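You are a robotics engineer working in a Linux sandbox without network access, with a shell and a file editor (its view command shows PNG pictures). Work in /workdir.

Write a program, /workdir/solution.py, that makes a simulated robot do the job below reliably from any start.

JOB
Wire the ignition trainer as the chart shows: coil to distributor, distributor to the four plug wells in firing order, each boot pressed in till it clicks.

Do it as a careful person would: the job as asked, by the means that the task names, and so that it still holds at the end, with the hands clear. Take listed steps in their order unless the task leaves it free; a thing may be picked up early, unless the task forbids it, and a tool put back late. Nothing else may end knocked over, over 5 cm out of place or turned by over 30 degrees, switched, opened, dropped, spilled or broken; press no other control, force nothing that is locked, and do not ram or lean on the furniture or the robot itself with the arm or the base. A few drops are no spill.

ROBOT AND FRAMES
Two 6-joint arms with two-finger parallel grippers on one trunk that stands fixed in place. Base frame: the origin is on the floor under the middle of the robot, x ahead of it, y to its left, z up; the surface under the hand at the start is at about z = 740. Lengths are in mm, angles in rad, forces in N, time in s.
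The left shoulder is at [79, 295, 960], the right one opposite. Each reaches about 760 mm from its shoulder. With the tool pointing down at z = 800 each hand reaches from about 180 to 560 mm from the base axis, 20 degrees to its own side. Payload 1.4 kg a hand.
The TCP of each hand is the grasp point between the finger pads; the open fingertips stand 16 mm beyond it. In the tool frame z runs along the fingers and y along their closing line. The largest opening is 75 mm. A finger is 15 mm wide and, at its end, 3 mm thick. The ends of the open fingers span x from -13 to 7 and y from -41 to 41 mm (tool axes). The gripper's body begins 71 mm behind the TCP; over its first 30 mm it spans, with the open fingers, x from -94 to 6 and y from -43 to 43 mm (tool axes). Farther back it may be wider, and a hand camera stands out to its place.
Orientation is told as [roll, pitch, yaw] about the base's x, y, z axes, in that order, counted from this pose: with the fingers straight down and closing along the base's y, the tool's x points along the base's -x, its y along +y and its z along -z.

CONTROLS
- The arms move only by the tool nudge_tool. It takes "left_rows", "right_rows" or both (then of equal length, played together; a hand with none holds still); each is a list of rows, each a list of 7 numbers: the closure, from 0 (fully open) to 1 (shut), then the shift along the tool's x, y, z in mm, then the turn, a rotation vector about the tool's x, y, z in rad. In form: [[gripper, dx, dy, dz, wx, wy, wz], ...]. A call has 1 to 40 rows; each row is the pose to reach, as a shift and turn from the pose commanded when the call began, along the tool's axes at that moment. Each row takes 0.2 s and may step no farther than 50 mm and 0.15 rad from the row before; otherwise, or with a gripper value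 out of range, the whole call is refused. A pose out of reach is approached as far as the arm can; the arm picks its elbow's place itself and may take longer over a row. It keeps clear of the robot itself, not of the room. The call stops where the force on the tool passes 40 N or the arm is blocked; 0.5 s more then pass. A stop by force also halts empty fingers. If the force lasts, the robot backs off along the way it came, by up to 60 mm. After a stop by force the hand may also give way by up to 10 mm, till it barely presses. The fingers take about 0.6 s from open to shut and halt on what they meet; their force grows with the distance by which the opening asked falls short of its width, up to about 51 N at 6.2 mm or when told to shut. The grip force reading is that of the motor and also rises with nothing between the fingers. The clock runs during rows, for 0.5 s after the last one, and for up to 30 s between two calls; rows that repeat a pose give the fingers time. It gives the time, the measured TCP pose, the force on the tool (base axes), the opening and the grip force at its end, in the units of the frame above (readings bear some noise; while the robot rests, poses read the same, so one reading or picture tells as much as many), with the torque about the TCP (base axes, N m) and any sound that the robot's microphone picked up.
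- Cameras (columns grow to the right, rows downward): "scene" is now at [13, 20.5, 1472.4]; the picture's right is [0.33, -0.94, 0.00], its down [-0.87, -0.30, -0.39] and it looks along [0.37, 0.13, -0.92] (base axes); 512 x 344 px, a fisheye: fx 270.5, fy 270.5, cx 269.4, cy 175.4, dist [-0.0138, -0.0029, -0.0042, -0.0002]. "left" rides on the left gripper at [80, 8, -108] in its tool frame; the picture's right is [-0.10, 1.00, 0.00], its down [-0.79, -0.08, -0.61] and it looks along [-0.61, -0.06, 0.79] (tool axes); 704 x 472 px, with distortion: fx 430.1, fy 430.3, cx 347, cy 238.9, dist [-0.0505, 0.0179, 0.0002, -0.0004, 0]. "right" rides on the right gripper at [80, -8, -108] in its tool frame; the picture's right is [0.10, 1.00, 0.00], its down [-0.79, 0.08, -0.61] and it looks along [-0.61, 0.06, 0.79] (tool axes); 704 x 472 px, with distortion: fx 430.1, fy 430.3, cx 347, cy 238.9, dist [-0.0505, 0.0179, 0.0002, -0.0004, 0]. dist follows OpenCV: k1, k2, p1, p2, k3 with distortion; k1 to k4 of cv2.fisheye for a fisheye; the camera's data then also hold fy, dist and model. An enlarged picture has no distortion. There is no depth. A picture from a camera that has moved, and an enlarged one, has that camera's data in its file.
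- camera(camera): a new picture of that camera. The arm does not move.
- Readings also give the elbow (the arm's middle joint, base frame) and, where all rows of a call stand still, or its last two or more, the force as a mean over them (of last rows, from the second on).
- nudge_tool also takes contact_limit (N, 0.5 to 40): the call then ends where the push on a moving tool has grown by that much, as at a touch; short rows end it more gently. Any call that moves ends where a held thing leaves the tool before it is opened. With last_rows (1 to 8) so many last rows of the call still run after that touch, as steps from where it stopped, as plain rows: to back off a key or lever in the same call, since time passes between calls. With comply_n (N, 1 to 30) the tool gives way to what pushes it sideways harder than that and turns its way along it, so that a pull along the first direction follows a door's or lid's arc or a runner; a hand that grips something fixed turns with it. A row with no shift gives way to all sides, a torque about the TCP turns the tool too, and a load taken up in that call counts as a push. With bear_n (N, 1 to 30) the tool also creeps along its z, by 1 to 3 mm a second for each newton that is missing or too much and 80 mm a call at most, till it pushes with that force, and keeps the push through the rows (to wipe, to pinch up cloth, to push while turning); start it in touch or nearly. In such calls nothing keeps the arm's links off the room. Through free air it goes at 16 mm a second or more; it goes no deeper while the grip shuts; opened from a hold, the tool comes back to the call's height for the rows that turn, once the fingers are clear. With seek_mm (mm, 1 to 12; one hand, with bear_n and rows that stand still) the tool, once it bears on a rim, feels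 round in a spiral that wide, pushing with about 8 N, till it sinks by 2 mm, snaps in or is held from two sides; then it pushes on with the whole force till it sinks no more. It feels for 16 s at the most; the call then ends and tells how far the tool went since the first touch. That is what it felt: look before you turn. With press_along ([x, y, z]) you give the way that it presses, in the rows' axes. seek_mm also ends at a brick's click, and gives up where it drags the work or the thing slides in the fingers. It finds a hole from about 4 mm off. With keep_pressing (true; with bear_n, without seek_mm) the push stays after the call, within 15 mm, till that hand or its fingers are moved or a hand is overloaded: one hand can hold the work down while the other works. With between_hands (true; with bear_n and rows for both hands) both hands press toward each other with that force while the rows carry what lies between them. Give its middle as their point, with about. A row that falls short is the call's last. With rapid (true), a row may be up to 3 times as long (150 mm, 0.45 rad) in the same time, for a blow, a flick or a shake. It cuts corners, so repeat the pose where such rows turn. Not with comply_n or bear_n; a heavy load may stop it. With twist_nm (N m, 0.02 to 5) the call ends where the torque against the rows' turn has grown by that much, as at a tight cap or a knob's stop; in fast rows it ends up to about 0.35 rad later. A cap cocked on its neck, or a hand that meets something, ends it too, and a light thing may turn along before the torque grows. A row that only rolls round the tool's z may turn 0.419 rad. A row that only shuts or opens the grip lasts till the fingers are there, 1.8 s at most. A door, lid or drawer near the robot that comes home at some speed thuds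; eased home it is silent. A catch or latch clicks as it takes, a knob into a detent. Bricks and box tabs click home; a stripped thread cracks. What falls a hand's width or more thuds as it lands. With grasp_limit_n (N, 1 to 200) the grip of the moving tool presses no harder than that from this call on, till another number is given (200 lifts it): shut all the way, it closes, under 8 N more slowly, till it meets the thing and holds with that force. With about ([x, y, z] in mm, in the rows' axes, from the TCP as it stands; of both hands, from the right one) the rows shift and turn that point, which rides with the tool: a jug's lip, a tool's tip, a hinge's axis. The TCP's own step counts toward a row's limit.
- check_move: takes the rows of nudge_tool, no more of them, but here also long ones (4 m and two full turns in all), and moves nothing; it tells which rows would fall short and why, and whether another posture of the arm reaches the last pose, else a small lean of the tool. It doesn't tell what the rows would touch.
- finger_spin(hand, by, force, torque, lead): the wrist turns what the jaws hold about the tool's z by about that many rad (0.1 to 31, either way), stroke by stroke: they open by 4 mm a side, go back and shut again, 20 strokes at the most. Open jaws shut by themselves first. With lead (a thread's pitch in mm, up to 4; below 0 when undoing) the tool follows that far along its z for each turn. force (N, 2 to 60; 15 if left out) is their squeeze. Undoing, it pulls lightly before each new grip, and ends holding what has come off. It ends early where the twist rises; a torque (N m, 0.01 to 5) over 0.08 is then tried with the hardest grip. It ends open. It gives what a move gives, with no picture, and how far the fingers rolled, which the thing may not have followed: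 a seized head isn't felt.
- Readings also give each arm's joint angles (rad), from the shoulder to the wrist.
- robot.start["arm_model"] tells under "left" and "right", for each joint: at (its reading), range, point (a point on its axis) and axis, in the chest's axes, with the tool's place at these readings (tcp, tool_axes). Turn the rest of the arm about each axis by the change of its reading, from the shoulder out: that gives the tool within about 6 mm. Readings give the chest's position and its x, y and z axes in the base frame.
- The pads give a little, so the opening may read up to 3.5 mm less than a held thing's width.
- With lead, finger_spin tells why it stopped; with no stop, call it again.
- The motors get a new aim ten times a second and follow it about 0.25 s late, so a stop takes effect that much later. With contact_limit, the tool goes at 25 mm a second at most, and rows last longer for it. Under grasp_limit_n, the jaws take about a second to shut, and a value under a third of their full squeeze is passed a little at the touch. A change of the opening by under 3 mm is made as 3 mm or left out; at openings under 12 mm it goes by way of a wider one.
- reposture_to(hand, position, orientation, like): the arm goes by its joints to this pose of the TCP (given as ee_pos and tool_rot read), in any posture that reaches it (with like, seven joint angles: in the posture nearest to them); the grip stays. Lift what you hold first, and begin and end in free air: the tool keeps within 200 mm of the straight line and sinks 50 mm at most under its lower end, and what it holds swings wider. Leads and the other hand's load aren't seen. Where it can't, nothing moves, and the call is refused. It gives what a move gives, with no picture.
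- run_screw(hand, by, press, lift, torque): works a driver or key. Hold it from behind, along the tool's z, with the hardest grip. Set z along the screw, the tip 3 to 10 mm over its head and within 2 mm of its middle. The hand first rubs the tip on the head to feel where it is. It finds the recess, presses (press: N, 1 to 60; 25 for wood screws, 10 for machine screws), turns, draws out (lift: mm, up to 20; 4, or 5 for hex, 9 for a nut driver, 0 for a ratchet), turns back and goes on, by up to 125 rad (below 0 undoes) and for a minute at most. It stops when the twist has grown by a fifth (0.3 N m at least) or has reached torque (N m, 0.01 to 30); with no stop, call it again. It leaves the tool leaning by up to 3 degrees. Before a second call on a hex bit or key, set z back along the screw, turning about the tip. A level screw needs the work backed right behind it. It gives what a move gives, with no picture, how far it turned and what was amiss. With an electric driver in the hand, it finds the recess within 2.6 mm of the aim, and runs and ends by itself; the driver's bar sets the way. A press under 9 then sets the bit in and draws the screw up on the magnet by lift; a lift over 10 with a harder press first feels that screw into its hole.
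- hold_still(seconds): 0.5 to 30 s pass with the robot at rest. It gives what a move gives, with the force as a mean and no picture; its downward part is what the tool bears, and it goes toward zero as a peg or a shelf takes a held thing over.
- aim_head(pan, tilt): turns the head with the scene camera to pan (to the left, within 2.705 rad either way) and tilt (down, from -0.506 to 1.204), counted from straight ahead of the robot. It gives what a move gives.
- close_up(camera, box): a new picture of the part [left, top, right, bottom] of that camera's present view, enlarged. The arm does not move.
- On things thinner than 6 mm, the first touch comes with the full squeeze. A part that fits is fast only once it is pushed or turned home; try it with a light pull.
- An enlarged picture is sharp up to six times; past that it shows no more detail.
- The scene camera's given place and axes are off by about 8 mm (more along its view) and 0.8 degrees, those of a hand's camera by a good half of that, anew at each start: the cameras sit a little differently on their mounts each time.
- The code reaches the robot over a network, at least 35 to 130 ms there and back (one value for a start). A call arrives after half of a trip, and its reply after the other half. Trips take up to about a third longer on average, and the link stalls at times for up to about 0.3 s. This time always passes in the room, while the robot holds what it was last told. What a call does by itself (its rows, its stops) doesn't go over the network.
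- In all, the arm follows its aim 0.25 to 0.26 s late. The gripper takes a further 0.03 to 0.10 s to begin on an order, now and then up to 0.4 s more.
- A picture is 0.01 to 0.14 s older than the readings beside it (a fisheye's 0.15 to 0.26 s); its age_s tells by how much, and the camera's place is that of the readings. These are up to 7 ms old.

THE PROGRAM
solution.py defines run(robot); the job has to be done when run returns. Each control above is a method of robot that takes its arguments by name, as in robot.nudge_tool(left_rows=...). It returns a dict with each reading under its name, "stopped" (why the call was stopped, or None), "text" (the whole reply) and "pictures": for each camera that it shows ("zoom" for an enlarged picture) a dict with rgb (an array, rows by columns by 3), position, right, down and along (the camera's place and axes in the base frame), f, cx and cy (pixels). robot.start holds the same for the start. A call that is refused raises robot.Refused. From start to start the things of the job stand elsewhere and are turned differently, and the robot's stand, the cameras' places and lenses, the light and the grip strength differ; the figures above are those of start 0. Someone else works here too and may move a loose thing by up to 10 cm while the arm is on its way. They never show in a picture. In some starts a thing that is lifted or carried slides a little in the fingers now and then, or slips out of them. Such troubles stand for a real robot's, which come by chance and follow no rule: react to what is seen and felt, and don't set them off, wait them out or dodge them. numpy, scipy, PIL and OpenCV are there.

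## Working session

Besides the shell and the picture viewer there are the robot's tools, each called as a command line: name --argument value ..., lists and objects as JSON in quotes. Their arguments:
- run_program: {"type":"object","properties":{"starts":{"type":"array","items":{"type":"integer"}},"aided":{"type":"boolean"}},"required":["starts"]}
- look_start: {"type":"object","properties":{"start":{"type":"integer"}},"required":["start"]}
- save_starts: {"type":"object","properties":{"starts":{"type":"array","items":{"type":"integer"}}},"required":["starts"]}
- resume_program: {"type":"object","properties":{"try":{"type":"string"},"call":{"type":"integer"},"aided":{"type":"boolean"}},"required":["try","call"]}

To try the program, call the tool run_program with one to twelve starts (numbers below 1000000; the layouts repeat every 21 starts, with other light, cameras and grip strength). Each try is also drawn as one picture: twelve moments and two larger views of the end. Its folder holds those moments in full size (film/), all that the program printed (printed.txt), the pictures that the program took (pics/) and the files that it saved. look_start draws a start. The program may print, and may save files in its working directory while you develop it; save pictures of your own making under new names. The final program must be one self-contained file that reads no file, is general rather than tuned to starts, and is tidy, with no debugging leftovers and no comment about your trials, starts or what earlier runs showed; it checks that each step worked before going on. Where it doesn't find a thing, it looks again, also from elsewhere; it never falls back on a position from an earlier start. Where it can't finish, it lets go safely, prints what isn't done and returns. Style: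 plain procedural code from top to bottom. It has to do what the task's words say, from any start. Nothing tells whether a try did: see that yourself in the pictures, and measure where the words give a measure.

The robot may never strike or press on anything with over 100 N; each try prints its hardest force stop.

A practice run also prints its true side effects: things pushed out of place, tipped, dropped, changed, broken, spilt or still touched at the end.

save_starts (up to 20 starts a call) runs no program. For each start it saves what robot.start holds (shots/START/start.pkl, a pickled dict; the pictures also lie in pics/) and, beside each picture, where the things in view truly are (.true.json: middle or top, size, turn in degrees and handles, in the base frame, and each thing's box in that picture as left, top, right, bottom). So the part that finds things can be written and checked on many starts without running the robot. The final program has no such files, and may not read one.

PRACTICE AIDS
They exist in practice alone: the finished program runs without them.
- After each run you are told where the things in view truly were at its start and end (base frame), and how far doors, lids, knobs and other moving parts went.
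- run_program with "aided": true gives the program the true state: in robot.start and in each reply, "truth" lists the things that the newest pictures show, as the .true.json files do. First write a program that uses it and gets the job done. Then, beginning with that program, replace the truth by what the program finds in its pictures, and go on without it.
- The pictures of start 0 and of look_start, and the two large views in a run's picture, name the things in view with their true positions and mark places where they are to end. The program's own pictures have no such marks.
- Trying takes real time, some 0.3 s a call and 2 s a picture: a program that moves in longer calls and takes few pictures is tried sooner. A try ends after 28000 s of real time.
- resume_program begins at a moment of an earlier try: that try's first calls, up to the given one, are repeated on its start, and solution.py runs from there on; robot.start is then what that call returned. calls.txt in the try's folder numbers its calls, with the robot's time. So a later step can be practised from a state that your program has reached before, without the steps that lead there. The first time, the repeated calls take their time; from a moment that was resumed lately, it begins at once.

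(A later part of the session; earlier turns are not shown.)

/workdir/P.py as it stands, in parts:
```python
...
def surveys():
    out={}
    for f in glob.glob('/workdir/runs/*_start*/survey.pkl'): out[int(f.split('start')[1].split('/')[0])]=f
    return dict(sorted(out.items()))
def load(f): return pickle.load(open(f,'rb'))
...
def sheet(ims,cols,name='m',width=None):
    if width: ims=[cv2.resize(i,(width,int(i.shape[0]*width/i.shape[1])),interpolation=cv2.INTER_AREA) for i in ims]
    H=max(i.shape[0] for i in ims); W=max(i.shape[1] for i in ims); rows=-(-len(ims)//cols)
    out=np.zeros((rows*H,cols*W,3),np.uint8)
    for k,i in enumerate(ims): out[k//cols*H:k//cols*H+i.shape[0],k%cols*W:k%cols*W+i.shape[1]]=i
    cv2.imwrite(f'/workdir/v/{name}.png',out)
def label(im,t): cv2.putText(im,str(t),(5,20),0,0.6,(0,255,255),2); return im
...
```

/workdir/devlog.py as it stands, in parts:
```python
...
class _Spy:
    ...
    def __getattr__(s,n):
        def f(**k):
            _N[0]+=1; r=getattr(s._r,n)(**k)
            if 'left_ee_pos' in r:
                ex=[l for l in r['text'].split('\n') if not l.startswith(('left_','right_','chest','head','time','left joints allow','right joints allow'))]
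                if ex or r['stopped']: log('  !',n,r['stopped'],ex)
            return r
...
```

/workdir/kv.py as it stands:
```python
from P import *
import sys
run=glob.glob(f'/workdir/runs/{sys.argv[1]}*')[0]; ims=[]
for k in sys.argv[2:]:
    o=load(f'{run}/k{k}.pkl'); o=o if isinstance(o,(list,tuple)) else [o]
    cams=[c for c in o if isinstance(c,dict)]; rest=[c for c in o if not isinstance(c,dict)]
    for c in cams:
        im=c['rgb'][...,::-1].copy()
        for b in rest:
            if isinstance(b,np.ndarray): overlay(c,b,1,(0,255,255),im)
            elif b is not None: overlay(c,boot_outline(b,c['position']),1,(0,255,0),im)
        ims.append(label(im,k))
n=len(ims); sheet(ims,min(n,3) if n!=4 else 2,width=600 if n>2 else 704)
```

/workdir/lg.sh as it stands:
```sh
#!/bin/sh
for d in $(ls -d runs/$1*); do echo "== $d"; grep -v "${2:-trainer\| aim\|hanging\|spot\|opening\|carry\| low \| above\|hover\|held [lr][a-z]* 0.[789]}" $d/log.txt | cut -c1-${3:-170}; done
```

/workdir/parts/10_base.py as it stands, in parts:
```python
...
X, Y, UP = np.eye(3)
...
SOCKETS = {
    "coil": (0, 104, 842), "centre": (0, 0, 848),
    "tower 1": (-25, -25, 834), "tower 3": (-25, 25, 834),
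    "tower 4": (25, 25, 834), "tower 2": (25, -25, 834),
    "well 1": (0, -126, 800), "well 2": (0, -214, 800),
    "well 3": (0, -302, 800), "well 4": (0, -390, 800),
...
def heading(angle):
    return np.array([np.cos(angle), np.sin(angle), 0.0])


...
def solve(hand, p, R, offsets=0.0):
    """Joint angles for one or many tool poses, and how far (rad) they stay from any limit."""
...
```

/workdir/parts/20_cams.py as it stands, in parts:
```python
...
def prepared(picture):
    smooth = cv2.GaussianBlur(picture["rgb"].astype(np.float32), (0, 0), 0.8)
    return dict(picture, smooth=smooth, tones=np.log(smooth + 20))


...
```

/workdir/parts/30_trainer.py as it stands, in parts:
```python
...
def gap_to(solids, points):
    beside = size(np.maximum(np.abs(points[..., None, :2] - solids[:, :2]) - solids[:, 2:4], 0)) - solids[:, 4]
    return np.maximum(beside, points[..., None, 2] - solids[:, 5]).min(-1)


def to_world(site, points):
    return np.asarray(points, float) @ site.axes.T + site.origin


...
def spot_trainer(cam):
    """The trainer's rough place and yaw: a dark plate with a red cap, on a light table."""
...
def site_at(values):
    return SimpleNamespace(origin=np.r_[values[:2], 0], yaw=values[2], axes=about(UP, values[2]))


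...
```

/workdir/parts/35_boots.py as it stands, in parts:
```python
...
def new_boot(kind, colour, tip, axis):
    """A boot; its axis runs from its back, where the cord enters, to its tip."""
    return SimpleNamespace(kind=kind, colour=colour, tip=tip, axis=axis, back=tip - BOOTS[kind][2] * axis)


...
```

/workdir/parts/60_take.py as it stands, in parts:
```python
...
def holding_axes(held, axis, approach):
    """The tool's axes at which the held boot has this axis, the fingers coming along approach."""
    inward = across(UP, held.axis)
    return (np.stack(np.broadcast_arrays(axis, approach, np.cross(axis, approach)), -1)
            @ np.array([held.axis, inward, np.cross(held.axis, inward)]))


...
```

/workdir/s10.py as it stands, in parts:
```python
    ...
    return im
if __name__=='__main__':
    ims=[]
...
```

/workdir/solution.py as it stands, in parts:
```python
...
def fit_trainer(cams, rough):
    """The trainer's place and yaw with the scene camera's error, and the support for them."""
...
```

resume_program --try "030_start0" --call 203

```text
start 0: the program ran to its end; ended at 1603 s after 898 calls; force stops 1, the hardest at 48 N; side effects: ig two a is still touched; ig two b is still touched; ig one lead is still touched; ig two lead is still touched; ig three lead is still touched; ig four lead is still touched; picture: runs/032_start0/film.png
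truly, at the start (base frame, mm): blue coil lead middle [303.0, 210.0, 745.0]; short boot middle [275.0, 355.0, 749.0], turned 11.0 degrees; short boot middle [331.0, 65.0, 749.0], turned -170.0 degrees; shortest red lead middle [343.0, -200.0, 745.0]; short boot middle [338.0, -33.0, 749.0], turned 3.0 degrees; long boot middle [350.0, -378.0, 749.0], turned -178.0 degrees; short red lead middle [272.0, 0.0, 747.0]; short boot middle [202.0, 198.0, 749.0], turned 13.0 degrees; long boot middle [298.0, -220.0, 749.0], turned -180.0 degrees; long red lead middle [251.0, -10.0, 744.0]; short boot middle [246.0, 262.0, 749.0], turned 2.0 degrees; long boot middle [255.0, -293.0, 749.0], turned -179.0 degrees; longest red lead middle [216.0, 82.0, 744.0]; short boot middle [220.0, 404.0, 749.0], turned 144.0 degrees; long boot middle [212.0, -251.0, 749.0], turned -1.0 degrees; wiring chart middle [676.0, 24.0, 873.0], turned -102.0 degrees
truly, at the end (base frame, mm): blue coil lead middle [453.0, 232.0, 936.0]; short boot middle [445.0, 277.0, 852.0], turned -32.0 degrees; short boot middle [446.0, 173.0, 859.0], turned -129.0 degrees; shortest red lead middle [462.0, 115.0, 915.0]; short boot middle [422.0, 150.0, 845.0], turned -34.0 degrees; long boot middle [446.0, 47.0, 812.0], turned -126.0 degrees; short red lead middle [450.0, 40.0, 955.0]; short boot middle [477.0, 150.0, 858.0], turned 99.0 degrees; long boot middle [400.0, -95.0, 862.0], turned -143.0 degrees; long red lead middle [457.0, 42.0, 950.0]; short boot middle [421.0, 198.0, 843.0], turned 58.0 degrees; long boot middle [445.0, -129.0, 812.0], turned -141.0 degrees; longest red lead middle [437.0, 3.0, 960.0]; short boot middle [469.0, 198.0, 844.0], turned 81.0 degrees; wiring chart middle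 [676.0, 24.0, 873.0], turned -102.0 degrees
EXCEPTION
```

```bash
cd /workdir; ./lg.sh 032 "trainer\| aim\|hanging\|spot\|opening\|carry\| low \| above\|hover\|held [lr][a-z]* 0.[789]\|option\|hoist\|final\|lying" 130 | head -120
```

```text
== runs/032_start0
 203 STEP lead 3 [] 386.4 
 203 CHECKPOINT begin3203 
 209 survey ['l0.9:21.0', 'l0.9:31.0', 'l0.9:41.0', 's0.9:31.0', 's0.9:21.0', 's0.8:41.0'] [k0]
 214 at grip [0.83 0.91 0.17] [-0.    0.01  0.  ] 
 216 STEP lead 3 ['right'] 412.7 
 220 grip right 12.9 -1.43 
 232 at grip [-0.14  0.03  1.11] [ 0. -0.  0.] 
 235 grip left 0.77 1.23 
 235 STEP lead 3 ['left', 'right'] 450.6 
 238 held left 0.65 [29.52  0.19 11.26] 66.92 -0.0 0.36 10.5 [k8]
 238 grip left -1.33 2.09 
 240 grip right 8.88 0.02 
 240 CHECKPOINT front3 
 242 [k10]
 255 held left 0.55 [28.21 -0.19 14.08] 64.61 -0.01 0.01 16.7 
 255   tower 3 down [ 0.08 -0.17 -3.02] tilt [-1.02 -0.23] 473.4 
 256   ! nudge_tool None ['heard: snap'] 
 256   tower 3 F20 [  0.18   0.05 -12.9 ] tilt [0.08 0.07] 479.2 
 278   well 3 down [-1.26 -0.03 -5.3 ] tilt [-1.54  0.38] 502.9 
 279   ! nudge_tool None ['heard: snap'] 
 279   well 3 F20 [ -1.28  -0.24 -20.44] tilt [-0.35  0.09] 508.3 
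 280 [k24]
 286 STEP lead 4 [] 519.0 
 286 CHECKPOINT begin4286 
 293 survey ['l0.9:21.0', 's0.9:21.0', 'l0.9:41.0', 's0.8:41.0'] [k25]
 298 at grip [0.99 0.57 0.55] [-0.  0.  0.] 
 300   ! nudge_tool None ["right hand out of reach, approached as far as the arm can: row 1 (row 1: the arm would meet the robot's
 301 STEP lead 4 ['right'] 550.6 
 306 grip right 9.52 -0.48 
 317 at grip [-1.74  0.91  0.79] [ 0. -0. -0.] 
 320 grip left 8.17 2.24 
 320 STEP lead 4 ['left', 'right'] 590.5 
 323 grip left 8.38 2.16 
 325 grip right 9.67 -0.55 
 325 CHECKPOINT front4 
 327 [k35]
 342   tower 4 down [ 0.3  -0.06 -1.99] tilt [-0.92 -0.62] 618.1 
 343   ! nudge_tool None ['heard: snap'] 
 343   tower 4 F20 [  0.37  -0.14 -12.75] tilt [-0.18 -0.24] 623.6 
 354 held right 1.0 [33.3   0.22 28.71] 59.78 0.0 0.0 16.7 
 357   well 4 down [-0.6   0.55 -2.97] tilt [-1.38  0.43] 637.5 
 358   ! nudge_tool None ['heard: snap'] 
 358   well 4 F20 [  0.74   0.51 -20.27] tilt [-0.31  0.06] 643.0 
 359 [k48]
 362   ! nudge_tool stopped in row 7 (left hand): the force on the tool passed its limit at 48 N (the readings are from after the 
 363   ! reposture_to None ['stops so far: 1, the hardest at 48 N'] 
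 364   ! nudge_tool None ['stops so far: 1, the hardest at 48 N'] 
 365   ! nudge_tool None ['stops so far: 1, the hardest at 48 N'] 
 366   ! nudge_tool None ['stops so far: 1, the hardest at 48 N'] 
 367   ! nudge_tool None ['stops so far: 1, the hardest at 48 N'] 
 367 STEP lead 2 [] 656.5 
 367 CHECKPOINT begin2367 
 368   ! nudge_tool None ['stops so far: 1, the hardest at 48 N'] 
 369   ! nudge_tool None ['stops so far: 1, the hardest at 48 N'] 
 374 survey ['l0.9:21.0', 's0.9:21.0'] [k49]
 375   ! nudge_tool None ['stops so far: 1, the hardest at 48 N'] 
 376   ! nudge_tool None ['stops so far: 1, the hardest at 48 N'] 
 378   ! nudge_tool None ['stops so far: 1, the hardest at 48 N'] 
 379   ! nudge_tool None ['stops so far: 1, the hardest at 48 N'] 
 380   ! nudge_tool None ['stops so far: 1, the hardest at 48 N'] 
 380 at grip [1.2  2.31 0.8 ] [-0.01  0.   -0.  ] 
 381   ! nudge_tool None ['stops so far: 1, the hardest at 48 N'] 
 382   ! nudge_tool None ['stops so far: 1, the hardest at 48 N'] 
 382 STEP lead 2 ['right'] 689.6 
 383   ! nudge_tool None ['stops so far: 1, the hardest at 48 N'] 
 384   ! nudge_tool None ['stops so far: 1, the hardest at 48 N'] 
 386 grip right 9.27 -0.62 
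 387   ! nudge_tool None ['stops so far: 1, the hardest at 48 N'] 
 388   ! hold_still None ['stops so far: 1, the hardest at 48 N'] 
 390   ! nudge_tool None ['stops so far: 1, the hardest at 48 N'] 
 392   ! hold_still None ['stops so far: 1, the hardest at 48 N'] 
 394   ! hold_still None ['stops so far: 1, the hardest at 48 N'] 
 396   ! nudge_tool None ['stops so far: 1, the hardest at 48 N'] 
 397   ! nudge_tool None ['stops so far: 1, the hardest at 48 N'] 
 398   ! nudge_tool None ['stops so far: 1, the hardest at 48 N'] 
 398 at grip [0.95 0.43 0.01] [ 0. -0.  0.] 
 399   ! nudge_tool None ['stops so far: 1, the hardest at 48 N'] 
 401 grip left 3.96 0.49 
 401 STEP lead 2 ['left', 'right'] 727.3 
 402   ! nudge_tool None ['stops so far: 1, the hardest at 48 N'] 
 403   ! nudge_tool None ['stops so far: 1, the hardest at 48 N'] 
 405 grip left 5.7 -0.13 
 407 grip right 9.74 -0.79 
 407 CHECKPOINT front2 
 408   ! nudge_tool None ['stops so far: 1, the hardest at 48 N'] 
 409 [k59]
 410   ! nudge_tool None ['stops so far: 1, the hardest at 48 N'] 
 413   ! nudge_tool None ['stops so far: 1, the hardest at 48 N'] 
 416   ! nudge_tool None ['stops so far: 1, the hardest at 48 N'] 
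 417   ! nudge_tool None ['stops so far: 1, the hardest at 48 N'] 
 418   ! nudge_tool None ['stops so far: 1, the hardest at 48 N'] 
 419   ! nudge_tool None ['stops so far: 1, the hardest at 48 N'] 
 420   ! nudge_tool None ['stops so far: 1, the hardest at 48 N'] 
 421   ! nudge_tool None ['stops so far: 1, the hardest at 48 N'] 
 422   ! nudge_tool None ['stops so far: 1, the hardest at 48 N'] 
 423   ! nudge_tool None ['stops so far: 1, the hardest at 48 N'] 
 425   ! nudge_tool None ['stops so far: 1, the hardest at 48 N'] 
 426   ! nudge_tool None ['stops so far: 1, the hardest at 48 N'] 
 427   ! nudge_tool None ['stops so far: 1, the hardest at 48 N'] 
 428   ! nudge_tool None ['stops so far: 1, the hardest at 48 N'] 
 429   tower 2 down [ 0.89 -2.61  2.25] tilt [1.15 0.33] 764.8 
 430   ! nudge_tool None ['stops so far: 1, the hardest at 48 N'] 
 431   ! nudge_tool None ['stops so far: 1, the hardest at 48 N'] 
 432   ! nudge_tool None ['stops so far: 1, the hardest at 48 N'] 
 433   ! nudge_tool None ['stops so far: 1, the hardest at 48 N'] 
 434   ! nudge_tool None ['stops so far: 1, the hardest at 48 N'] 
 435   ! nudge_tool None ['stops so far: 1, the hardest at 48 N'] 
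 436   ! nudge_tool None ['stops so far: 1, the hardest at 48 N'] 
 437   ! nudge_tool None ['stops so far: 1, the hardest at 48 N'] 
 438   ! nudge_tool None ['stops so far: 1, the hardest at 48 N'] 
 440   ! nudge_tool None ['stops so far: 1, the hardest at 48 N'] 
 441   ! nudge_tool None ['stops so far: 1, the hardest at 48 N'] 
 442   ! nudge_tool None ['stops so far: 1, the hardest at 48 N'] 
 443   ! nudge_tool None ['stops so far: 1, the hardest at 48 N'] 
 444   ! nudge_tool None ['stops so far: 1, the hardest at 48 N'] 
 445   ! nudge_tool None ['stops so far: 1, the hardest at 48 N'] 
 446   ! nudge_tool None ['stops so far: 1, the hardest at 48 N'] 
 447   tower 2 down [ 2.87 -1.21  1.06] tilt [1.16 0.55] 787.9 
 448   ! nudge_tool None ['stops so far: 1, the hardest at 48 N'] 
```

```bash
cd /workdir && sed -i "s/'left joints allow','right joints allow'/'left joints allow','right joints allow','stops so far'/" devlog.py && grep -v "None \['stops so far" runs/032_start0/log.txt > /tmp/l.txt && mv /tmp/l.txt runs/032_start0/log.txt; awk '$1==300||$1==362' runs/032_start0/log.txt | cut -c1-700; awk '$1>=408 && $1<=450' runs/032_start0/log.txt | cut -c1-130; grep "TROUBLE\|STEP" runs/032_start0/log.txt | tail -9 | cut -c1-120
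```

```text
 300   ! nudge_tool None ["right hand out of reach, approached as far as the arm can: row 1 (row 1: the arm would meet the robot's body; short by 4.0 mm and 0.0 rad)"] 
 362   ! nudge_tool stopped in row 7 (left hand): the force on the tool passed its limit at 48 N (the readings are from after the stop); the commanded pose is now the measured one ['stops so far: 1, the hardest at 48 N', 'stopped in row 7 (left hand): the force on the tool passed its limit at 48 N (the readings are from after the stop); the commanded pose is now the measured one'] 
 409 [k59]
 412 held left 0.93 [27.2   0.   18.05] 65.95 -0.0 0.01 16.3 [k60]
 412 trainer 0.46 [-0.23 -2.6  -0.25] [k61]
 412   tower 2 above [-8.9  -0.94 14.37] tilt [-1.19  1.07] 744.2 
 415 held left 0.93 [27.22 -0.03 17.97] 65.96 -0.0 -0.0 16.7 [k62]
 415 trainer 0.5 [ 0.   -0.21 -1.16] [k63]
 415   tower 2 hover [-2.38 -4.15  8.37] tilt [-0.38  0.07] 746.5 
 423 aim [2.74 2.21 2.16 1.77 1.64 1.54] 
 424 held left 0.94 [27.21 -0.04 17.94] 65.87 -0.0 -0.0 16.7 
 424 trainer 0.78 [ 0.41  0.07 -0.33] [k64]
 424   tower 2 low [ 0.76 -3.2   8.57] tilt [ 0.63 -0.42] 758.4 
 427 aim [0.87 0.94 0.99 0.63] 
 429 held left 0.92 [27.17 -0.04 18.  ] 65.85 -0.0 -0.0 16.7 
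 429 trainer 0.68 [-1.76 -0.56  0.27] [k65]
 429   tower 2 down [ 0.89 -2.61  2.25] tilt [1.15 0.33] 764.8 
 438 aim [1.66 1.81 1.45 1.34 1.36 1.46] 
 439 held left 0.9 [27.13 -0.04 18.08] 65.78 -0.0 -0.0 16.7 
 439 trainer 0.77 [-0.36 -0.3  -0.29] [k66]
 439   tower 2 low [-0.26 -1.99  3.11] tilt [ 0.15 -0.11] 777.5 
 445 aim [1.33 1.43 1.26 1.15 1.05 0.89] 
 447 held left 0.92 [27.1  -0.03 18.13] 65.73 0.0 -0.0 16.7 
 447 trainer 0.6 [0.01 0.09 0.31] [k67]
 447   tower 2 down [ 2.87 -1.21  1.06] tilt [1.16 0.55] 787.9 
 450 aim [0.7] 
 382 STEP lead 2 ['right'] 689.6 
 401 STEP lead 2 ['left', 'right'] 727.3 
 585 TROUBLE a boot does not go into tower 2 [k86]
 585 STEP lead 2 ['left', 'right'] 963.2 
 750 TROUBLE a boot does not go into tower 2 [k117]
 750 STEP lead 2 ['left', 'right'] 1167.7 
 927 TROUBLE a boot does not go into tower 2 [k149]
 927 STEP lead 2 ['left', 'right'] 1386.1 
1101 TROUBLE a boot does not go into tower 2 [k182]
```

```bash
cd /workdir && python kv.py 032 24 35 48 59
```

```text
(no output)
```

View /workdir/v/m.png

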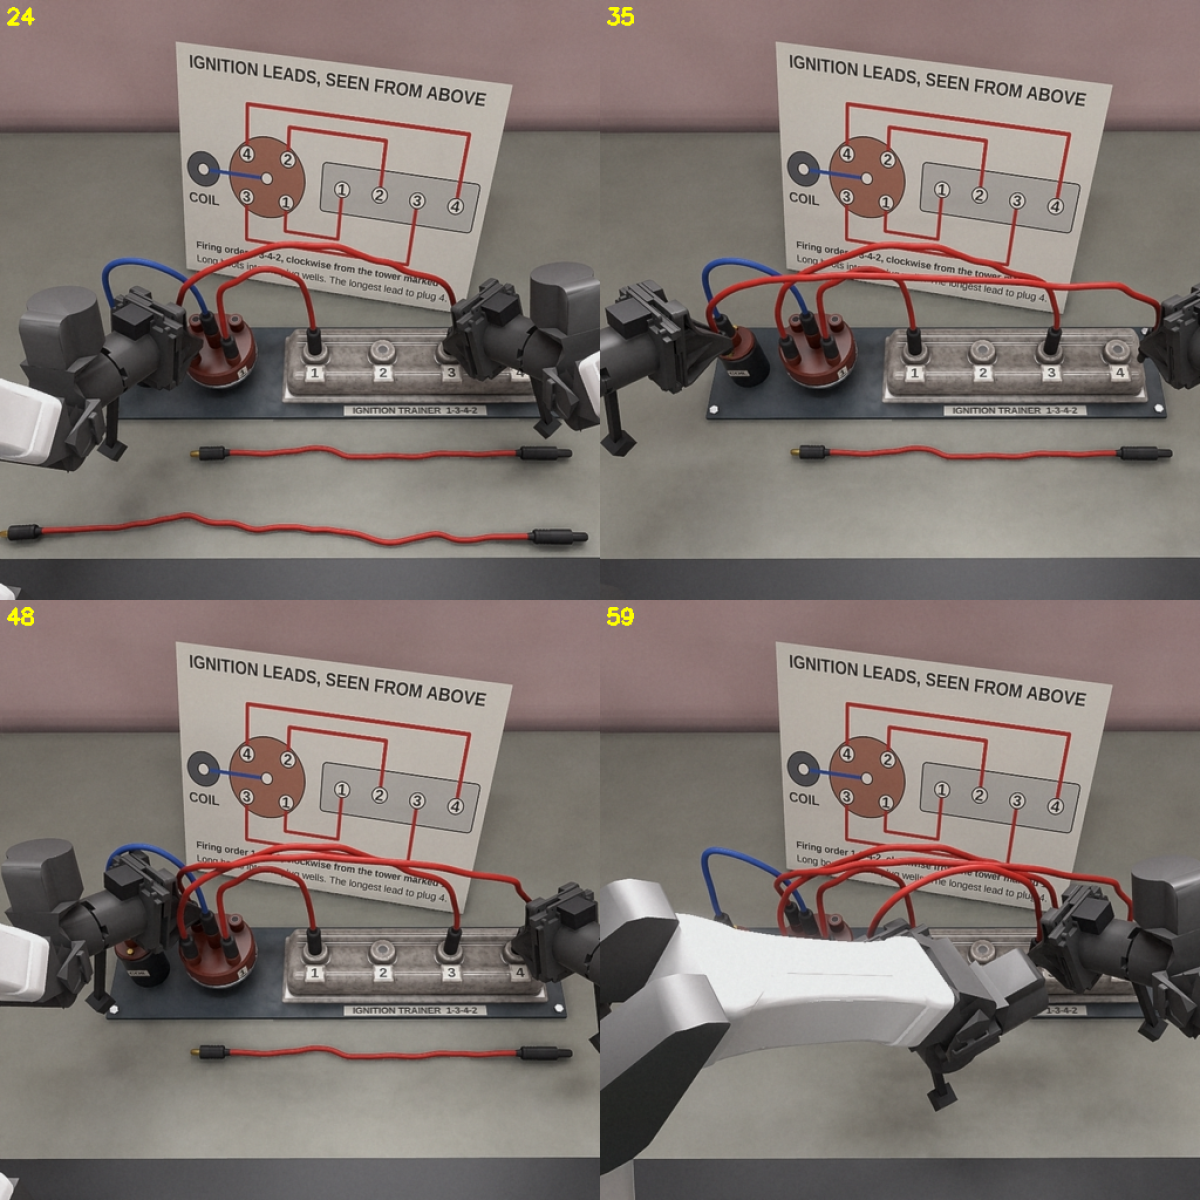

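```bash
cd /workdir && awk '$1>=450 && $1<=590' runs/032_start0/log.txt | grep "down\|aim" | cut -c1-100 | head -30; python - <<'EOT'
from P import *
run='runs/032_start0'
ims=[]
for k in (60,62,65):
    o=load(f'{run}/k{k}.pkl'); c=o[0]; im=c['rgb'][...,::-1].copy(); ims.append(label(im,str(k)))
im=cv2.imread(sorted(glob.glob(run+'/film/*.png'))[-1]); ims.append(cv2.resize(im[60:300,130:490],(704,472)))
sheet(ims,2,width=704)
EOT
```

```text
 450 aim [0.7] 
 457 aim [0.71 0.79 1.01 1.06 1.23 1.14] 
 459   tower 2 down [ 1.09 -0.95  2.45] tilt [0.57 0.34] 803.1 
 468 aim [3.13 2.32 2.49 2.25 2.06 2.08] 
 475 aim [2.46 2.33 2.25 1.95 2.1  1.82] 
 482 aim [1.91 1.94 1.71 1.97 1.48 1.03] 
 484   tower 2 down [ 4.3  -0.93  2.64] tilt [1.33 0.31] 834.7 
 489 aim [0.74 0.8  0.27] 
 490 aim [0.05] 
 492   tower 2 down [ 2.49 -0.77  2.87] tilt [0.57 0.33] 844.1 
 500 aim [2.67 2.44 2.35 2.23 2.02 1.52] 
 507 aim [1.47 1.52 1.42 1.26 1.09 0.91] 
 509   tower 2 down [ 0.98 -0.87  2.53] tilt [0.53 0.46] 866.5 
 518 aim [3.1  1.83 1.36 1.32 1.18 0.99] 
 525 aim [1.68 1.39 1.39 1.19 1.31 1.31] 
 532 aim [1.41 1.1  1.04 1.09 1.04 0.92] 
 534   tower 2 down [ 5.38 -0.94  2.31] tilt [1.26 0.49] 898.1 
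 542 aim [3.4  2.67 2.39 2.39 2.44 2.26] 
 549 aim [5.06 3.74 2.72 2.35 2.11 1.93] 
 556 aim [3.01 2.79 2.07 2.   1.55 1.43] 
 558   tower 2 down [-0.88 -1.12  2.34] tilt [-1.31  0.71] 929.8 
 567 aim [3.85 2.89 2.33 1.49 1.56 1.85] 
 574 aim [1.99 1.88 1.73 1.64 1.93 1.91] 
 581 aim [1.45 1.57 1.48 1.29 0.78 0.91] 
 583   tower 2 down [ 6.12 -2.28  2.88] tilt [ 1.39 -0.08] 961.5 
```

View /workdir/v/m.png

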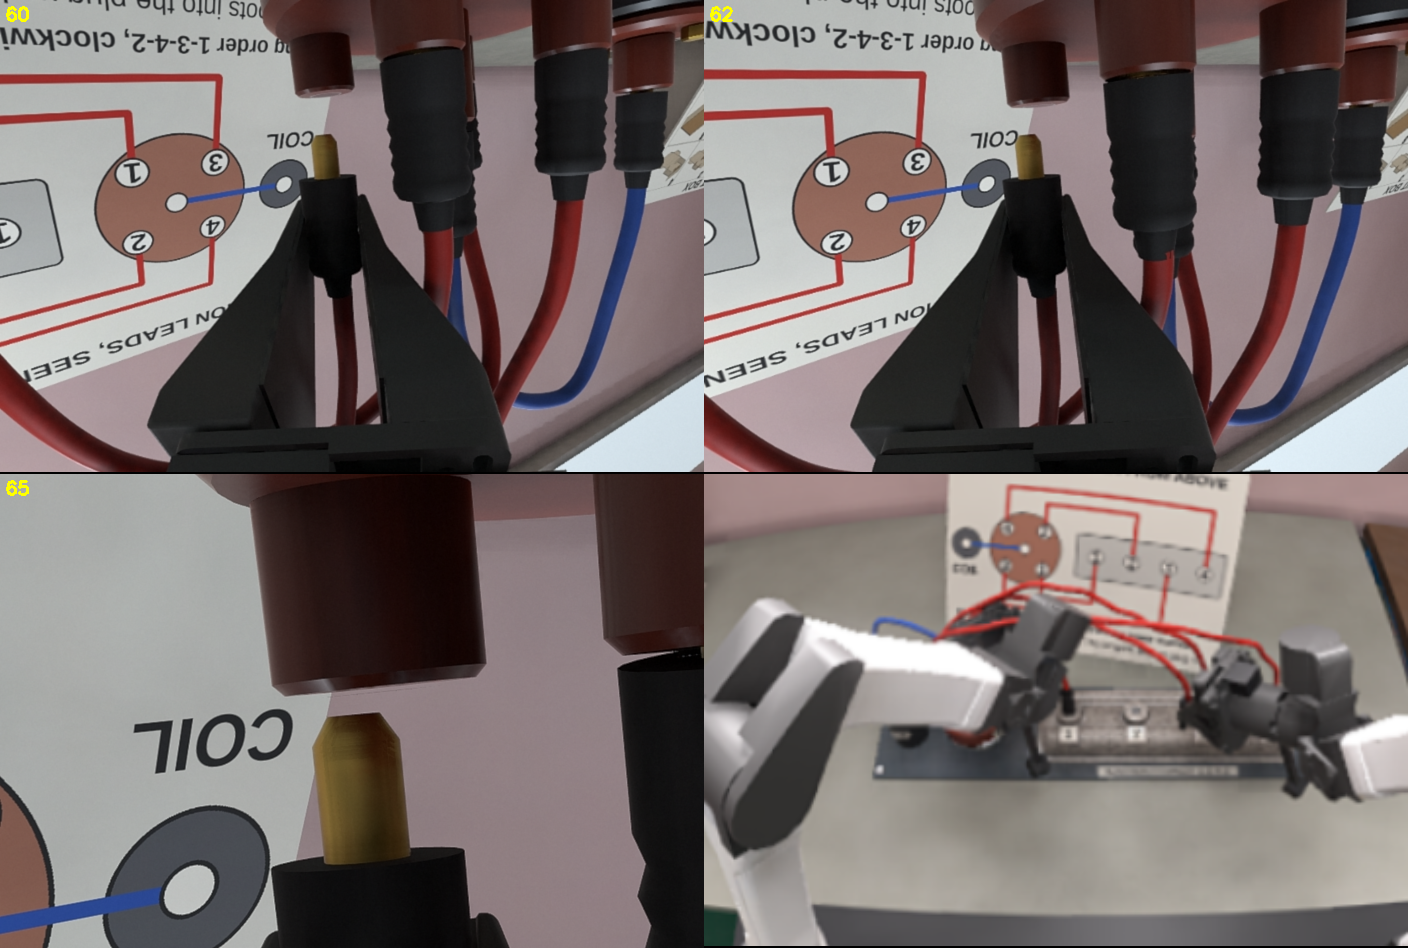

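```bash
cd /workdir && cat > s24.py <<'EOT'
from P import *
zs=np.arange(-64,16.1,1.0)
t=np.interp(zs,[-64,-40,-24,-8,0,8,16],[27,19.5,12.7,6.7,5.6,4,3]); xs=np.interp(zs,[-64,-34,-16,-2,6,12,16],[-62,-41.2,-29.1,-20.2,-14.1,-8.4,-4.9])
def fpts(op):
    P=[]
    for z,tt,x in zip(zs,t,xs):
        for u in np.linspace(0,1,14):
            P.append((6.5+(x-6.5)*u,tt*(1-u)+2*u,z)); P.append((6.5,tt*u,z))
    P=np.array(P)+(0,op/2,0)
    body=[(x,y,z) for x in np.linspace(6,-94,21) for y in np.linspace(0,43,9) for z in (-66,-80,-101)]
    P=np.vstack([P,body]); return np.vstack([P,P*(1,-1,1)])
def clear(socket,seated,az,slant,back=30,depth=6,op=16.5,retreat=0):
    axis=np.array([np.sin(slant),0,np.cos(slant)]); held=new_boot('short','red',depth*UP+back*axis,axis)
    R=holding_axes(held,-UP,heading(az)); nose=20 if 'well' in socket else 13
    p=np.array(SOCKETS[socket])-nose*UP-R@held.tip-retreat*R[:,2]
    W=p+fpts(op)@R.T; out=[]
    for n in seated:
        x,y,z=SOCKETS[n]; L=44 if 'well' in n else 30
        sol=np.array([(x,y,0,0,9,z+L),(x,y,0,0,5,z+L+6),(x,y,0,0,3.5,z+L+25)])
        out.append(gap_to(sol,W).min())
    return min(out),seated[int(np.argmin(out))]
if __name__=='__main__':
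  print('032 case', [round(clear('tower 2',['tower 1'],0.55,np.radians(66),30+u,5.7)[0],1) for u in (0,8,13,15.3,20)])
  order=['coil','centre','tower 1','well 1','tower 3','well 3','tower 4','well 4','tower 2']
  for s,azs in (('tower 2',np.arange(.4,1.21,.1)),('tower 4',np.arange(-1.1,-.39,.1)),('tower 3',np.arange(-.9,.11,.2)),('tower 1',np.arange(-.7,.51,.2))):
    seated=order[:order.index(s)]; print(s,'az',azs.round(1))
    for sl,back in ((55,30),(55,36),(60,30),(60,36),(66,30),(66,36)):
        print('  ',sl,back,[round(float(clear(s,seated,a,np.radians(sl),back)[0])) for a in azs],' open 22:',[round(float(clear(s,seated,a,np.radians(sl),back,op=22)[0])) for a in azs])
EOT
python s24.py
```

```text
032 case [np.float64(-4.3), np.float64(-3.2), np.float64(-3.2), np.float64(-3.2), np.float64(-2.8)]
tower 2 az [0.4 0.5 0.6 0.7 0.8 0.9 1.  1.1 1.2]
   55 30 [-3, -3, -3, 1, 3, 6, 10, 14, 13]  open 22: [-3, -3, -3, -1, 2, 4, 8, 11, 11]
   55 36 [-3, -3, -3, 2, 6, 8, 10, 14, 13]  open 22: [-3, -3, -3, -1, 4, 6, 8, 11, 11]
   60 30 [-3, -3, -3, 0, 2, 7, 11, 14, 13]  open 22: [-3, -3, -3, -1, 0, 4, 8, 11, 11]
   60 36 [-3, -3, -2, 2, 4, 7, 11, 14, 13]  open 22: [-3, -3, -3, 0, 3, 5, 8, 11, 11]
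   66 30 [-4, -5, -3, -2, 3, 7, 11, 14, 13]  open 22: [-4, -5, -4, -3, 0, 5, 9, 11, 11]
   66 36 [-3, -3, -2, 1, 3, 7, 11, 14, 13]  open 22: [-3, -3, -3, -1, 1, 5, 9, 11, 11]
tower 4 az [-1.1 -1.  -0.9 -0.8 -0.7 -0.6 -0.5 -0.4]
   55 30 [5, 3, 1, -2, 1, -3, -3, -3]  open 22: [5, 3, 1, -2, -1, -3, -3, -3]
   55 36 [5, 4, 4, 4, 2, -3, -3, -3]  open 22: [5, 4, 4, 4, -1, -3, -3, -3]
   60 30 [1, -1, -1, -2, 0, -3, -3, -3]  open 22: [1, -1, -1, -2, -1, -3, -3, -3]
   60 36 [1, -1, -1, 0, 1, -2, -3, -3]  open 22: [1, -1, -1, 0, 0, -3, -3, -3]
   66 30 [-1, -2, -1, -3, -3, -3, -5, -4]  open 22: [-1, -2, -1, -3, -3, -4, -5, -4]
   66 36 [-1, -2, -1, -1, -1, -2, -3, -3]  open 22: [-1, -2, -1, -1, -1, -3, -3, -3]
tower 3 az [-0.9 -0.7 -0.5 -0.3 -0.1  0.1]
   55 30 [16, 16, 14, 12, 11, 12]  open 22: [17, 17, 14, 12, 10, 9]
   55 36 [16, 16, 14, 12, 11, 12]  open 22: [17, 17, 14, 12, 10, 9]
   60 30 [16, 16, 14, 12, 11, 11]  open 22: [17, 17, 14, 11, 10, 9]
   60 36 [16, 16, 14, 12, 11, 11]  open 22: [17, 17, 14, 11, 10, 9]
   66 30 [16, 16, 14, 12, 11, 11]  open 22: [17, 17, 14, 11, 10, 9]
   66 36 [16, 16, 14, 12, 11, 11]  open 22: [17, 17, 14, 11, 10, 9]
tower 1 az [-0.7 -0.5 -0.3 -0.1  0.1  0.3  0.5]
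   55 30 [14, 14, 13, 12, 11, 12, 14]  open 22: [12, 12, 10, 9, 10, 12, 14]
   55 36 [14, 14, 13, 12, 11, 12, 14]  open 22: [12, 12, 10, 9, 10, 12, 14]
   60 30 [14, 14, 13, 11, 11, 12, 14]  open 22: [12, 11, 10, 9, 10, 11, 14]
   60 36 [14, 14, 13, 11, 11, 12, 14]  open 22: [12, 11, 10, 9, 10, 11, 14]
   66 30 [14, 14, 13, 11, 11, 12, 14]  open 22: [12, 11, 10, 9, 10, 11, 14]
   66 36 [14, 14, 13, 11, 11, 12, 14]  open 22: [12, 11, 10, 9, 10, 11, 14]
```

```bash
cd /workdir && cat > s25.py <<'EOT'
from P import *
import pickle,os
if not os.path.exists('sites.pkl'):
    S={}
    for k in range(20):
        st=pickle.load(open(f'shots/{k}/start.pkl','rb')); S[k]=spot_trainer(prepared(st['pictures']['scene']))
    pickle.dump(S,open('sites.pkl','wb'))
S=pickle.load(open('sites.pkl','rb'))
def room(hand,site,socket,az,slant,up=-13,back=30):
    axis=np.array([np.sin(slant),0,np.cos(slant)]); held=new_boot('short','red',6*UP+back*axis,axis)
    R=holding_axes(held,-UP,heading(az+site.yaw)); p=to_world(site,SOCKETS[socket])+up*UP-R@held.tip
    return float(solve(hand,p,R)[1])
if __name__=='__main__':
  for k,v in S.items():
    site=site_at(v); f=lambda h,s,a,sl:'%5.2f'%room(h,site,s,a,np.radians(sl))
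    print('%2d'%k,v.round(2),'L t2',*[f('left','tower 2',a,sl) for sl in (55,65) for a in (.8,.95)],'| R t2',*[f('right','tower 2',a,sl) for sl in (55,65) for a in (1.1,)],'| L w2',*[f('left','well 2',a,55) for a in (-.7,)],'| L t4',*[f('left','tower 4',a,sl) for sl in (55,65) for a in (-.7,)])
EOT
python s25.py
```

```text
 0 [435. 180.   0.] L t2  0.59  0.48  0.41  0.36 | R t2  0.64  0.85 | L w2  0.95 | L t4  0.67  0.53
 1 [480. 240.   0.] L t2  0.65  0.60  0.48  0.42 | R t2  0.15  0.36 | L w2  0.95 | L t4  0.90  0.76
 2 [445.    75.     0.03] L t2  0.32  0.01  0.26 -0.26 | R t2  1.00  1.03 | L w2  0.80 | L t4  0.78  0.63
 3 [515. 170.   0.] L t2  0.56  0.34  0.44  0.36 | R t2  0.28  0.49 | L w2  0.94 | L t4  1.03  0.88
 4 [515.   135.    -0.06] L t2  0.48  0.27  0.44  0.28 | R t2  0.46  0.66 | L w2  0.86 | L t4  1.05  0.93
 5 [475.   135.     0.03] L t2  0.53  0.31  0.40  0.23 | R t2  0.61  0.82 | L w2  0.96 | L t4  0.85  0.70
 6 [510.   160.    -0.24] L t2  0.71  0.63  0.55  0.46 | R t2  0.47  0.68 | L w2  1.11 | L t4  0.86  0.74
 7 [ 345.   -105.      0.18] L t2 -0.61 -0.74 -0.74 -0.88 | R t2  0.64  0.53 | L w2 -0.07 | L t4  0.95  0.80
 8 [530.   235.     0.06] L t2  0.64  0.45  0.47  0.41 | R t2 -0.10  0.10 | L w2  1.02 | L t4  0.97  0.87
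 9 [470. 120.   0.] L t2  0.52  0.30  0.40  0.21 | R t2  0.72  0.92 | L w2  0.95 | L t4  0.85  0.70
10 [505. 225.   0.] L t2  0.65  0.60  0.48  0.42 | R t2  0.10  0.30 | L w2  1.10 | L t4  0.93  0.82
11 [510.  80.   0.] L t2  0.14 -0.09  0.16 -0.18 | R t2  0.63  0.83 | L w2  0.57 | L t4  1.08  0.91
12 [330.  105.    0.3] L t2 -0.19 -0.34 -0.40 -0.53 | R t2  1.03  0.89 | L w2  1.05 | L t4  0.27  0.11
13 [ 330.   -145.      0.06] L t2 -0.73 -0.86 -0.86 -1.00 | R t2  0.50  0.39 | L w2 -0.19 | L t4  1.07  0.91
14 [ 330.   -145.     -0.03] L t2 -0.65 -0.80 -0.77 -0.93 | R t2  0.43  0.31 | L w2 -0.11 | L t4  1.06  0.88
15 [495. 190.   0.] L t2  0.62  0.53  0.44  0.40 | R t2  0.30  0.51 | L w2  1.12 | L t4  0.94  0.80
16 [440. 115.   0.] L t2  0.55  0.29  0.40  0.12 | R t2  0.89  1.03 | L w2  1.06 | L t4  0.72  0.58
17 [435. 195.   0.] L t2  0.60  0.54  0.42  0.40 | R t2  0.57  0.78 | L w2  0.90 | L t4  0.67  0.54
18 [330.   -50.    -0.06] L t2 -0.39 -0.51 -0.55 -0.68 | R t2  0.47  0.33 | L w2  0.53 | L t4  0.70  0.55
19 [675. 230.   0.] L t2 -0.12 -0.31  0.03 -0.19 | R t2 -0.81 -0.62 | L w2  0.19 | L t4  0.21  0.40
```

```bash
cd /workdir && cat P.py; cat survey_tail.py | head -30; python - <<'EOT'
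import json,glob
for k in range(20):
    T={}
    for f in glob.glob(f'/workdir/shots/{k}/pics/*.true.json'):
        d=json.load(open(f)); d=d.get('things',d) if isinstance(d,dict) else d
        for t in d: T[t['name']]=t
    print(k,[(n[:8],[round(v) for v in T[n].get('middle',[0,0])[:2]]) for n in ('blue coil lead','shortest red lead','wiring chart') if n in T])
EOT
```

```text
"""dev: load all parts into one namespace"""
import glob,pickle
for _f in sorted(glob.glob('/workdir/parts/[0-9]*.py')): exec(compile(open(_f).read(),_f,'exec'))
np.set_printoptions(precision=2,suppress=True,linewidth=160)
def surveys():
    out={}
    for f in glob.glob('/workdir/runs/*_start*/survey.pkl'): out[int(f.split('start')[1].split('/')[0])]=f
    return dict(sorted(out.items()))
def load(f): return pickle.load(open(f,'rb'))
def overlay(c,E,scale=1,colour=(0,255,0),im=None):
    if im is None: im=cv2.resize(c['rgb'][...,::-1],None,fx=scale,fy=scale,interpolation=cv2.INTER_CUBIC).copy()
    uv,n,ok=drawn(c,E)
    for p in uv[ok]: cv2.circle(im,tuple(np.round(((p+.5)*scale-.5)*16).astype(int)),16,colour,-1,cv2.LINE_AA,4)
    return im
def sheet(ims,cols,name='m',width=None):
    if width: ims=[cv2.resize(i,(width,int(i.shape[0]*width/i.shape[1])),interpolation=cv2.INTER_AREA) for i in ims]
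    H=max(i.shape[0] for i in ims); W=max(i.shape[1] for i in ims); rows=-(-len(ims)//cols)
    out=np.zeros((rows*H,cols*W,3),np.uint8)
    for k,i in enumerate(ims): out[k//cols*H:k//cols*H+i.shape[0],k%cols*W:k%cols*W+i.shape[1]]=i
    cv2.imwrite(f'/workdir/v/{name}.png',out)
def label(im,t): cv2.putText(im,str(t),(5,20),0,0.6,(0,255,255),2); return im
def cp(run,name):
    n,d=load(glob.glob(f'/workdir/runs/{run}*/cp_{name}.pkl')[0]); return SimpleNamespace(**d)
def log(*a,keep=None): print(*a)

import pickle,sys
def find_trainer_roughly(cam):
    tones = np.log(cv2.GaussianBlur(cam["rgb"].astype(np.float32), (0, 0), 1.0) + 20)
    light, red = tones.mean(2), np.clip(-tones @ RED, 0, 0.4).astype(np.float32)
    near, far, right, left, top = PLATE
    ys = np.linspace(right + 15, left - 15, 16)
    plate = [(near + 7, y, top) for y in ys if not -330 < y < -180] + [(near + 25, y, top) for y in (60, 100, 140, -70)] + [(x, right + 8, top) for x in (-40, 0, 40)]
    around = [(near - 10, y, TABLE) for y in ys] + [(x, y, TABLE) for x in (-50, -20) for y in (left + 12, right - 12)] + [(-30, y, 795) for y in np.linspace(-100, -420, 8)]
    cap = [(x, y, 822) for x in (-35, -10, 10, 35) for y in (-12, 12)] + [(0, y, 822) for y in (-38, 38)] + [(0, 104 + y, 828) for y in (-18, 18)]
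    grid = np.stack(np.meshgrid(np.arange(330, 680, 5.), np.arange(-150, 450, 5.), [0]), -1).reshape(-1, 1, 3)
    best = []
    for yaw in np.arange(-0.3, 0.31, 0.03):
        def mean(image, points):
            return sample(image, project(cam, grid + np.array(points) @ turn(yaw * UP).T)).mean(1)
        merit = mean(light, around) - mean(light, plate) + 2 * mean(red, cap)
        best.append((merit.max(), yaw, grid[merit.argmax(), 0]))
    return max(best, key=lambda b: b[0])
def run(robot):
    sys.path.insert(0,'/workdir'); import dev
    sys.stdout=open('log.txt','w'); out={'start':robot.start}
    b=dev.Bot2(robot)
    for h,s in SIDE.items(): b.go(h,[250,s*480,1050],tool_axes(s*.5,0)); b.go(h,[90,s*580,1030],tool_axes(s*1.4,0))
    b.call('aim_head',pan=0,tilt=1.1)
    c=b.pic('scene'); m,yaw,o=find_trainer_roughly(c); print(m,yaw,o); out['scene']=c
    out['trainer']=[b.zoom('scene',project(c,o+[0,y,800]),45) for y in (30,-160,-350)]
    out['leads']=[b.zoom('scene',project(c,o+[-150,y,745]),62) for y in (190,-40,-270,-500)]
    for h,views in (('left',(([-25,0,800],-.3,.0,330),([0,20,830],.35,.45,240),([0,20,830],-.8,.55,230),([0,-150,800],-.7,.2,280))),('right',(([-25,-330,780],.2,.0,330),([0,-330,800],-.3,.4,250),([0,-200,800],.8,.5,230),([0,-50,820],.6,.3,280)))):
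        s=SIDE[h]; b.go(h,[250,s*480,1050],tool_axes(s*.5,0)); out[h]=[]
        for T,az,tilt,dist in views:
0 [('blue coi', [0, 0]), ('shortest', [0, 0]), ('wiring c', [0, 0])]
1 [('blue coi', [0, 0]), ('shortest', [0, 0])]
2 [('blue coi', [0, 0]), ('shortest', [0, 0]), ('wiring c', [0, 0])]
3 [('blue coi', [0, 0]), ('shortest', [0, 0])]
4 [('blue coi', [0, 0]), ('shortest', [0, 0])]
5 [('blue coi', [0, 0]), ('shortest', [0, 0])]
6 [('blue coi', [0, 0]), ('shortest', [0, 0])]
7 [('blue coi', [0, 0]), ('shortest', [0, 0])]
8 [('blue coi', [0, 0]), ('shortest', [0, 0])]
9 [('blue coi', [0, 0]), ('shortest', [0, 0])]
10 [('blue coi', [0, 0]), ('shortest', [0, 0])]
11 [('blue coi', [0, 0]), ('shortest', [0, 0])]
12 [('blue coi', [0, 0]), ('shortest', [0, 0])]
13 [('blue coi', [0, 0]), ('shortest', [0, 0]), ('wiring c', [0, 0])]
14 [('blue coi', [0, 0]), ('shortest', [0, 0])]
15 [('blue coi', [0, 0]), ('shortest', [0, 0])]
16 [('blue coi', [0, 0]), ('shortest', [0, 0])]
17 [('blue coi', [0, 0]), ('shortest', [0, 0])]
18 [('blue coi', [0, 0]), ('shortest', [0, 0])]
19 [('blue coi', [0, 0]), ('shortest', [0, 0])]
```

```bash
cd /workdir && tail -12 runs/018_start0/solution.py | head -8; cat > s25.py <<'EOT'
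from P import *
import pickle,os
if not os.path.exists('sites2.pkl'):
    S={}
    for k,f in surveys().items():
        d=load(f); r=spot_trainer(prepared(d['scene'])); v,fit=fit_trainer([prepared(c) for c in d['trainer']],r); S[k]=v[:3]; print(k,r,v[:3],fit)
    pickle.dump(S,open('sites2.pkl','wb'))
S=pickle.load(open('sites2.pkl','rb'))
def room(hand,site,socket,az,slant,up=-13,back=30):
    axis=np.array([np.sin(slant),0,np.cos(slant)]); held=new_boot('short','red',6*UP+back*axis,axis)
    R=holding_axes(held,-UP,heading(az+site.yaw)); p=to_world(site,SOCKETS[socket])+up*UP-R@held.tip
    return float(solve(hand,p,R)[1])
if __name__=='__main__':
  for k,v in S.items():
    site=site_at(v); f=lambda h,s,a,sl:'%5.2f'%room(h,site,s,a,np.radians(sl))
    print('%2d'%k,v.round(2),'L t2',*[f('left','tower 2',a,sl) for sl in (55,65) for a in (.8,.95)],'| R t2',*[f('right','tower 2',a,sl) for sl in (55,65) for a in (1.1,)],'| L w2',*[f('left','well 2',a,55) for a in (-.7,)],'| R c',*[f('right','centre',a,sl) for sl in (55,65) for a in (.8,)])
EOT
python s25.py
```

```text
def main(robot):
    robot=_Spy(robot); job=new_job(robot)
    for h in SIDE: park(job,h)
    find_trainer(job)
    for h in SIDE: calibrate(job,h); park(job,h)
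    checkpoint(job,'cal')
    view,boots=survey(job,list(LEADS))
    for b in boots: log(b.kind,b.colour,b.tip,[round(plan_grip(job,h,b,-UP)[0],2) for h in SIDE])
0 [435. 180.   0.] [449.68 174.3    0.  ] 0.9535637220788543
1 [480. 240.   0.] [487.74 241.11   0.01] 0.9267295536857385
2 [455.  60.   0.] [443.79  67.47   0.  ] 0.9681537990042344
3 [510. 175.   0.] [502.36 166.46  -0.01] 0.9240886660378713
4 [505.    65.    -0.03] [490.3   62.17  -0.01] 0.9338906265093777
5 [485. 150.   0.] [482.6  136.9    0.02] 0.9272647312186273
6 [525.   155.    -0.03] [501.03 151.08  -0.01] 0.8950453370619973
7 [505.  30.   0.] [503.46  21.05   0.  ] 0.9176560216135793
8 [550. 110.   0.] [541.79 115.14   0.  ] 0.9075829502627336
11 [510.  75.   0.] [500.98  76.55   0.  ] 0.9356399898171721
13 [490.  80.   0.] [496.49  79.44   0.  ] 0.9279639536373028
16 [440. 115.   0.] [453.55 118.87  -0.  ] 0.9579101074605579
19 [500.   185.    -0.03] [498.62 178.01  -0.01] 0.910457132104194
 0 [449.68 174.3    0.  ] L t2  0.59  0.49  0.41  0.38 | R t2  0.59  0.80 | L w2  1.02 | R c  0.60  0.82
 1 [487.74 241.11   0.01] L t2  0.65  0.60  0.48  0.42 | R t2  0.10  0.31 | L w2  0.99 | R c  0.10  0.32
 2 [443.79  67.47   0.  ] L t2  0.33  0.03  0.29 -0.23 | R t2  1.05  1.00 | L w2  0.80 | R c  1.14  0.93
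 3 [502.36 166.46  -0.01] L t2  0.61  0.40  0.43  0.40 | R t2  0.37  0.57 | L w2  1.00 | R c  0.42  0.63
 4 [490.3   62.17  -0.01] L t2  0.14 -0.14  0.14 -0.25 | R t2  0.81  1.01 | L w2  0.59 | R c  0.94  1.01
 5 [482.6  136.9    0.02] L t2  0.52  0.31  0.41  0.27 | R t2  0.57  0.78 | L w2  0.95 | R c  0.64  0.87
 6 [501.03 151.08  -0.01] L t2  0.56  0.34  0.42  0.34 | R t2  0.44  0.64 | L w2  0.95 | R c  0.49  0.71
 7 [503.46  21.05   0.  ] L t2 -0.15 -0.36 -0.18 -0.44 | R t2  0.84  0.91 | L w2  0.31 | R c  1.02  0.99
 8 [541.79 115.14   0.  ] L t2  0.17 -0.04  0.23 -0.06 | R t2  0.34  0.54 | L w2  0.57 | R c  0.46  0.67
11 [500.98  76.55   0.  ] L t2  0.16 -0.12  0.16 -0.21 | R t2  0.69  0.90 | L w2  0.59 | R c  0.82  1.04
13 [496.49  79.44   0.  ] L t2  0.19 -0.12  0.20 -0.22 | R t2  0.71  0.91 | L w2  0.63 | R c  0.83  1.04
16 [453.55 118.87  -0.  ] L t2  0.58  0.34  0.40  0.18 | R t2  0.81  1.02 | L w2  1.02 | R c  0.86  1.03
19 [498.62 178.01  -0.01] L t2  0.61  0.47  0.44  0.40 | R t2  0.34  0.54 | L w2  1.06 | R c  0.38  0.59
```

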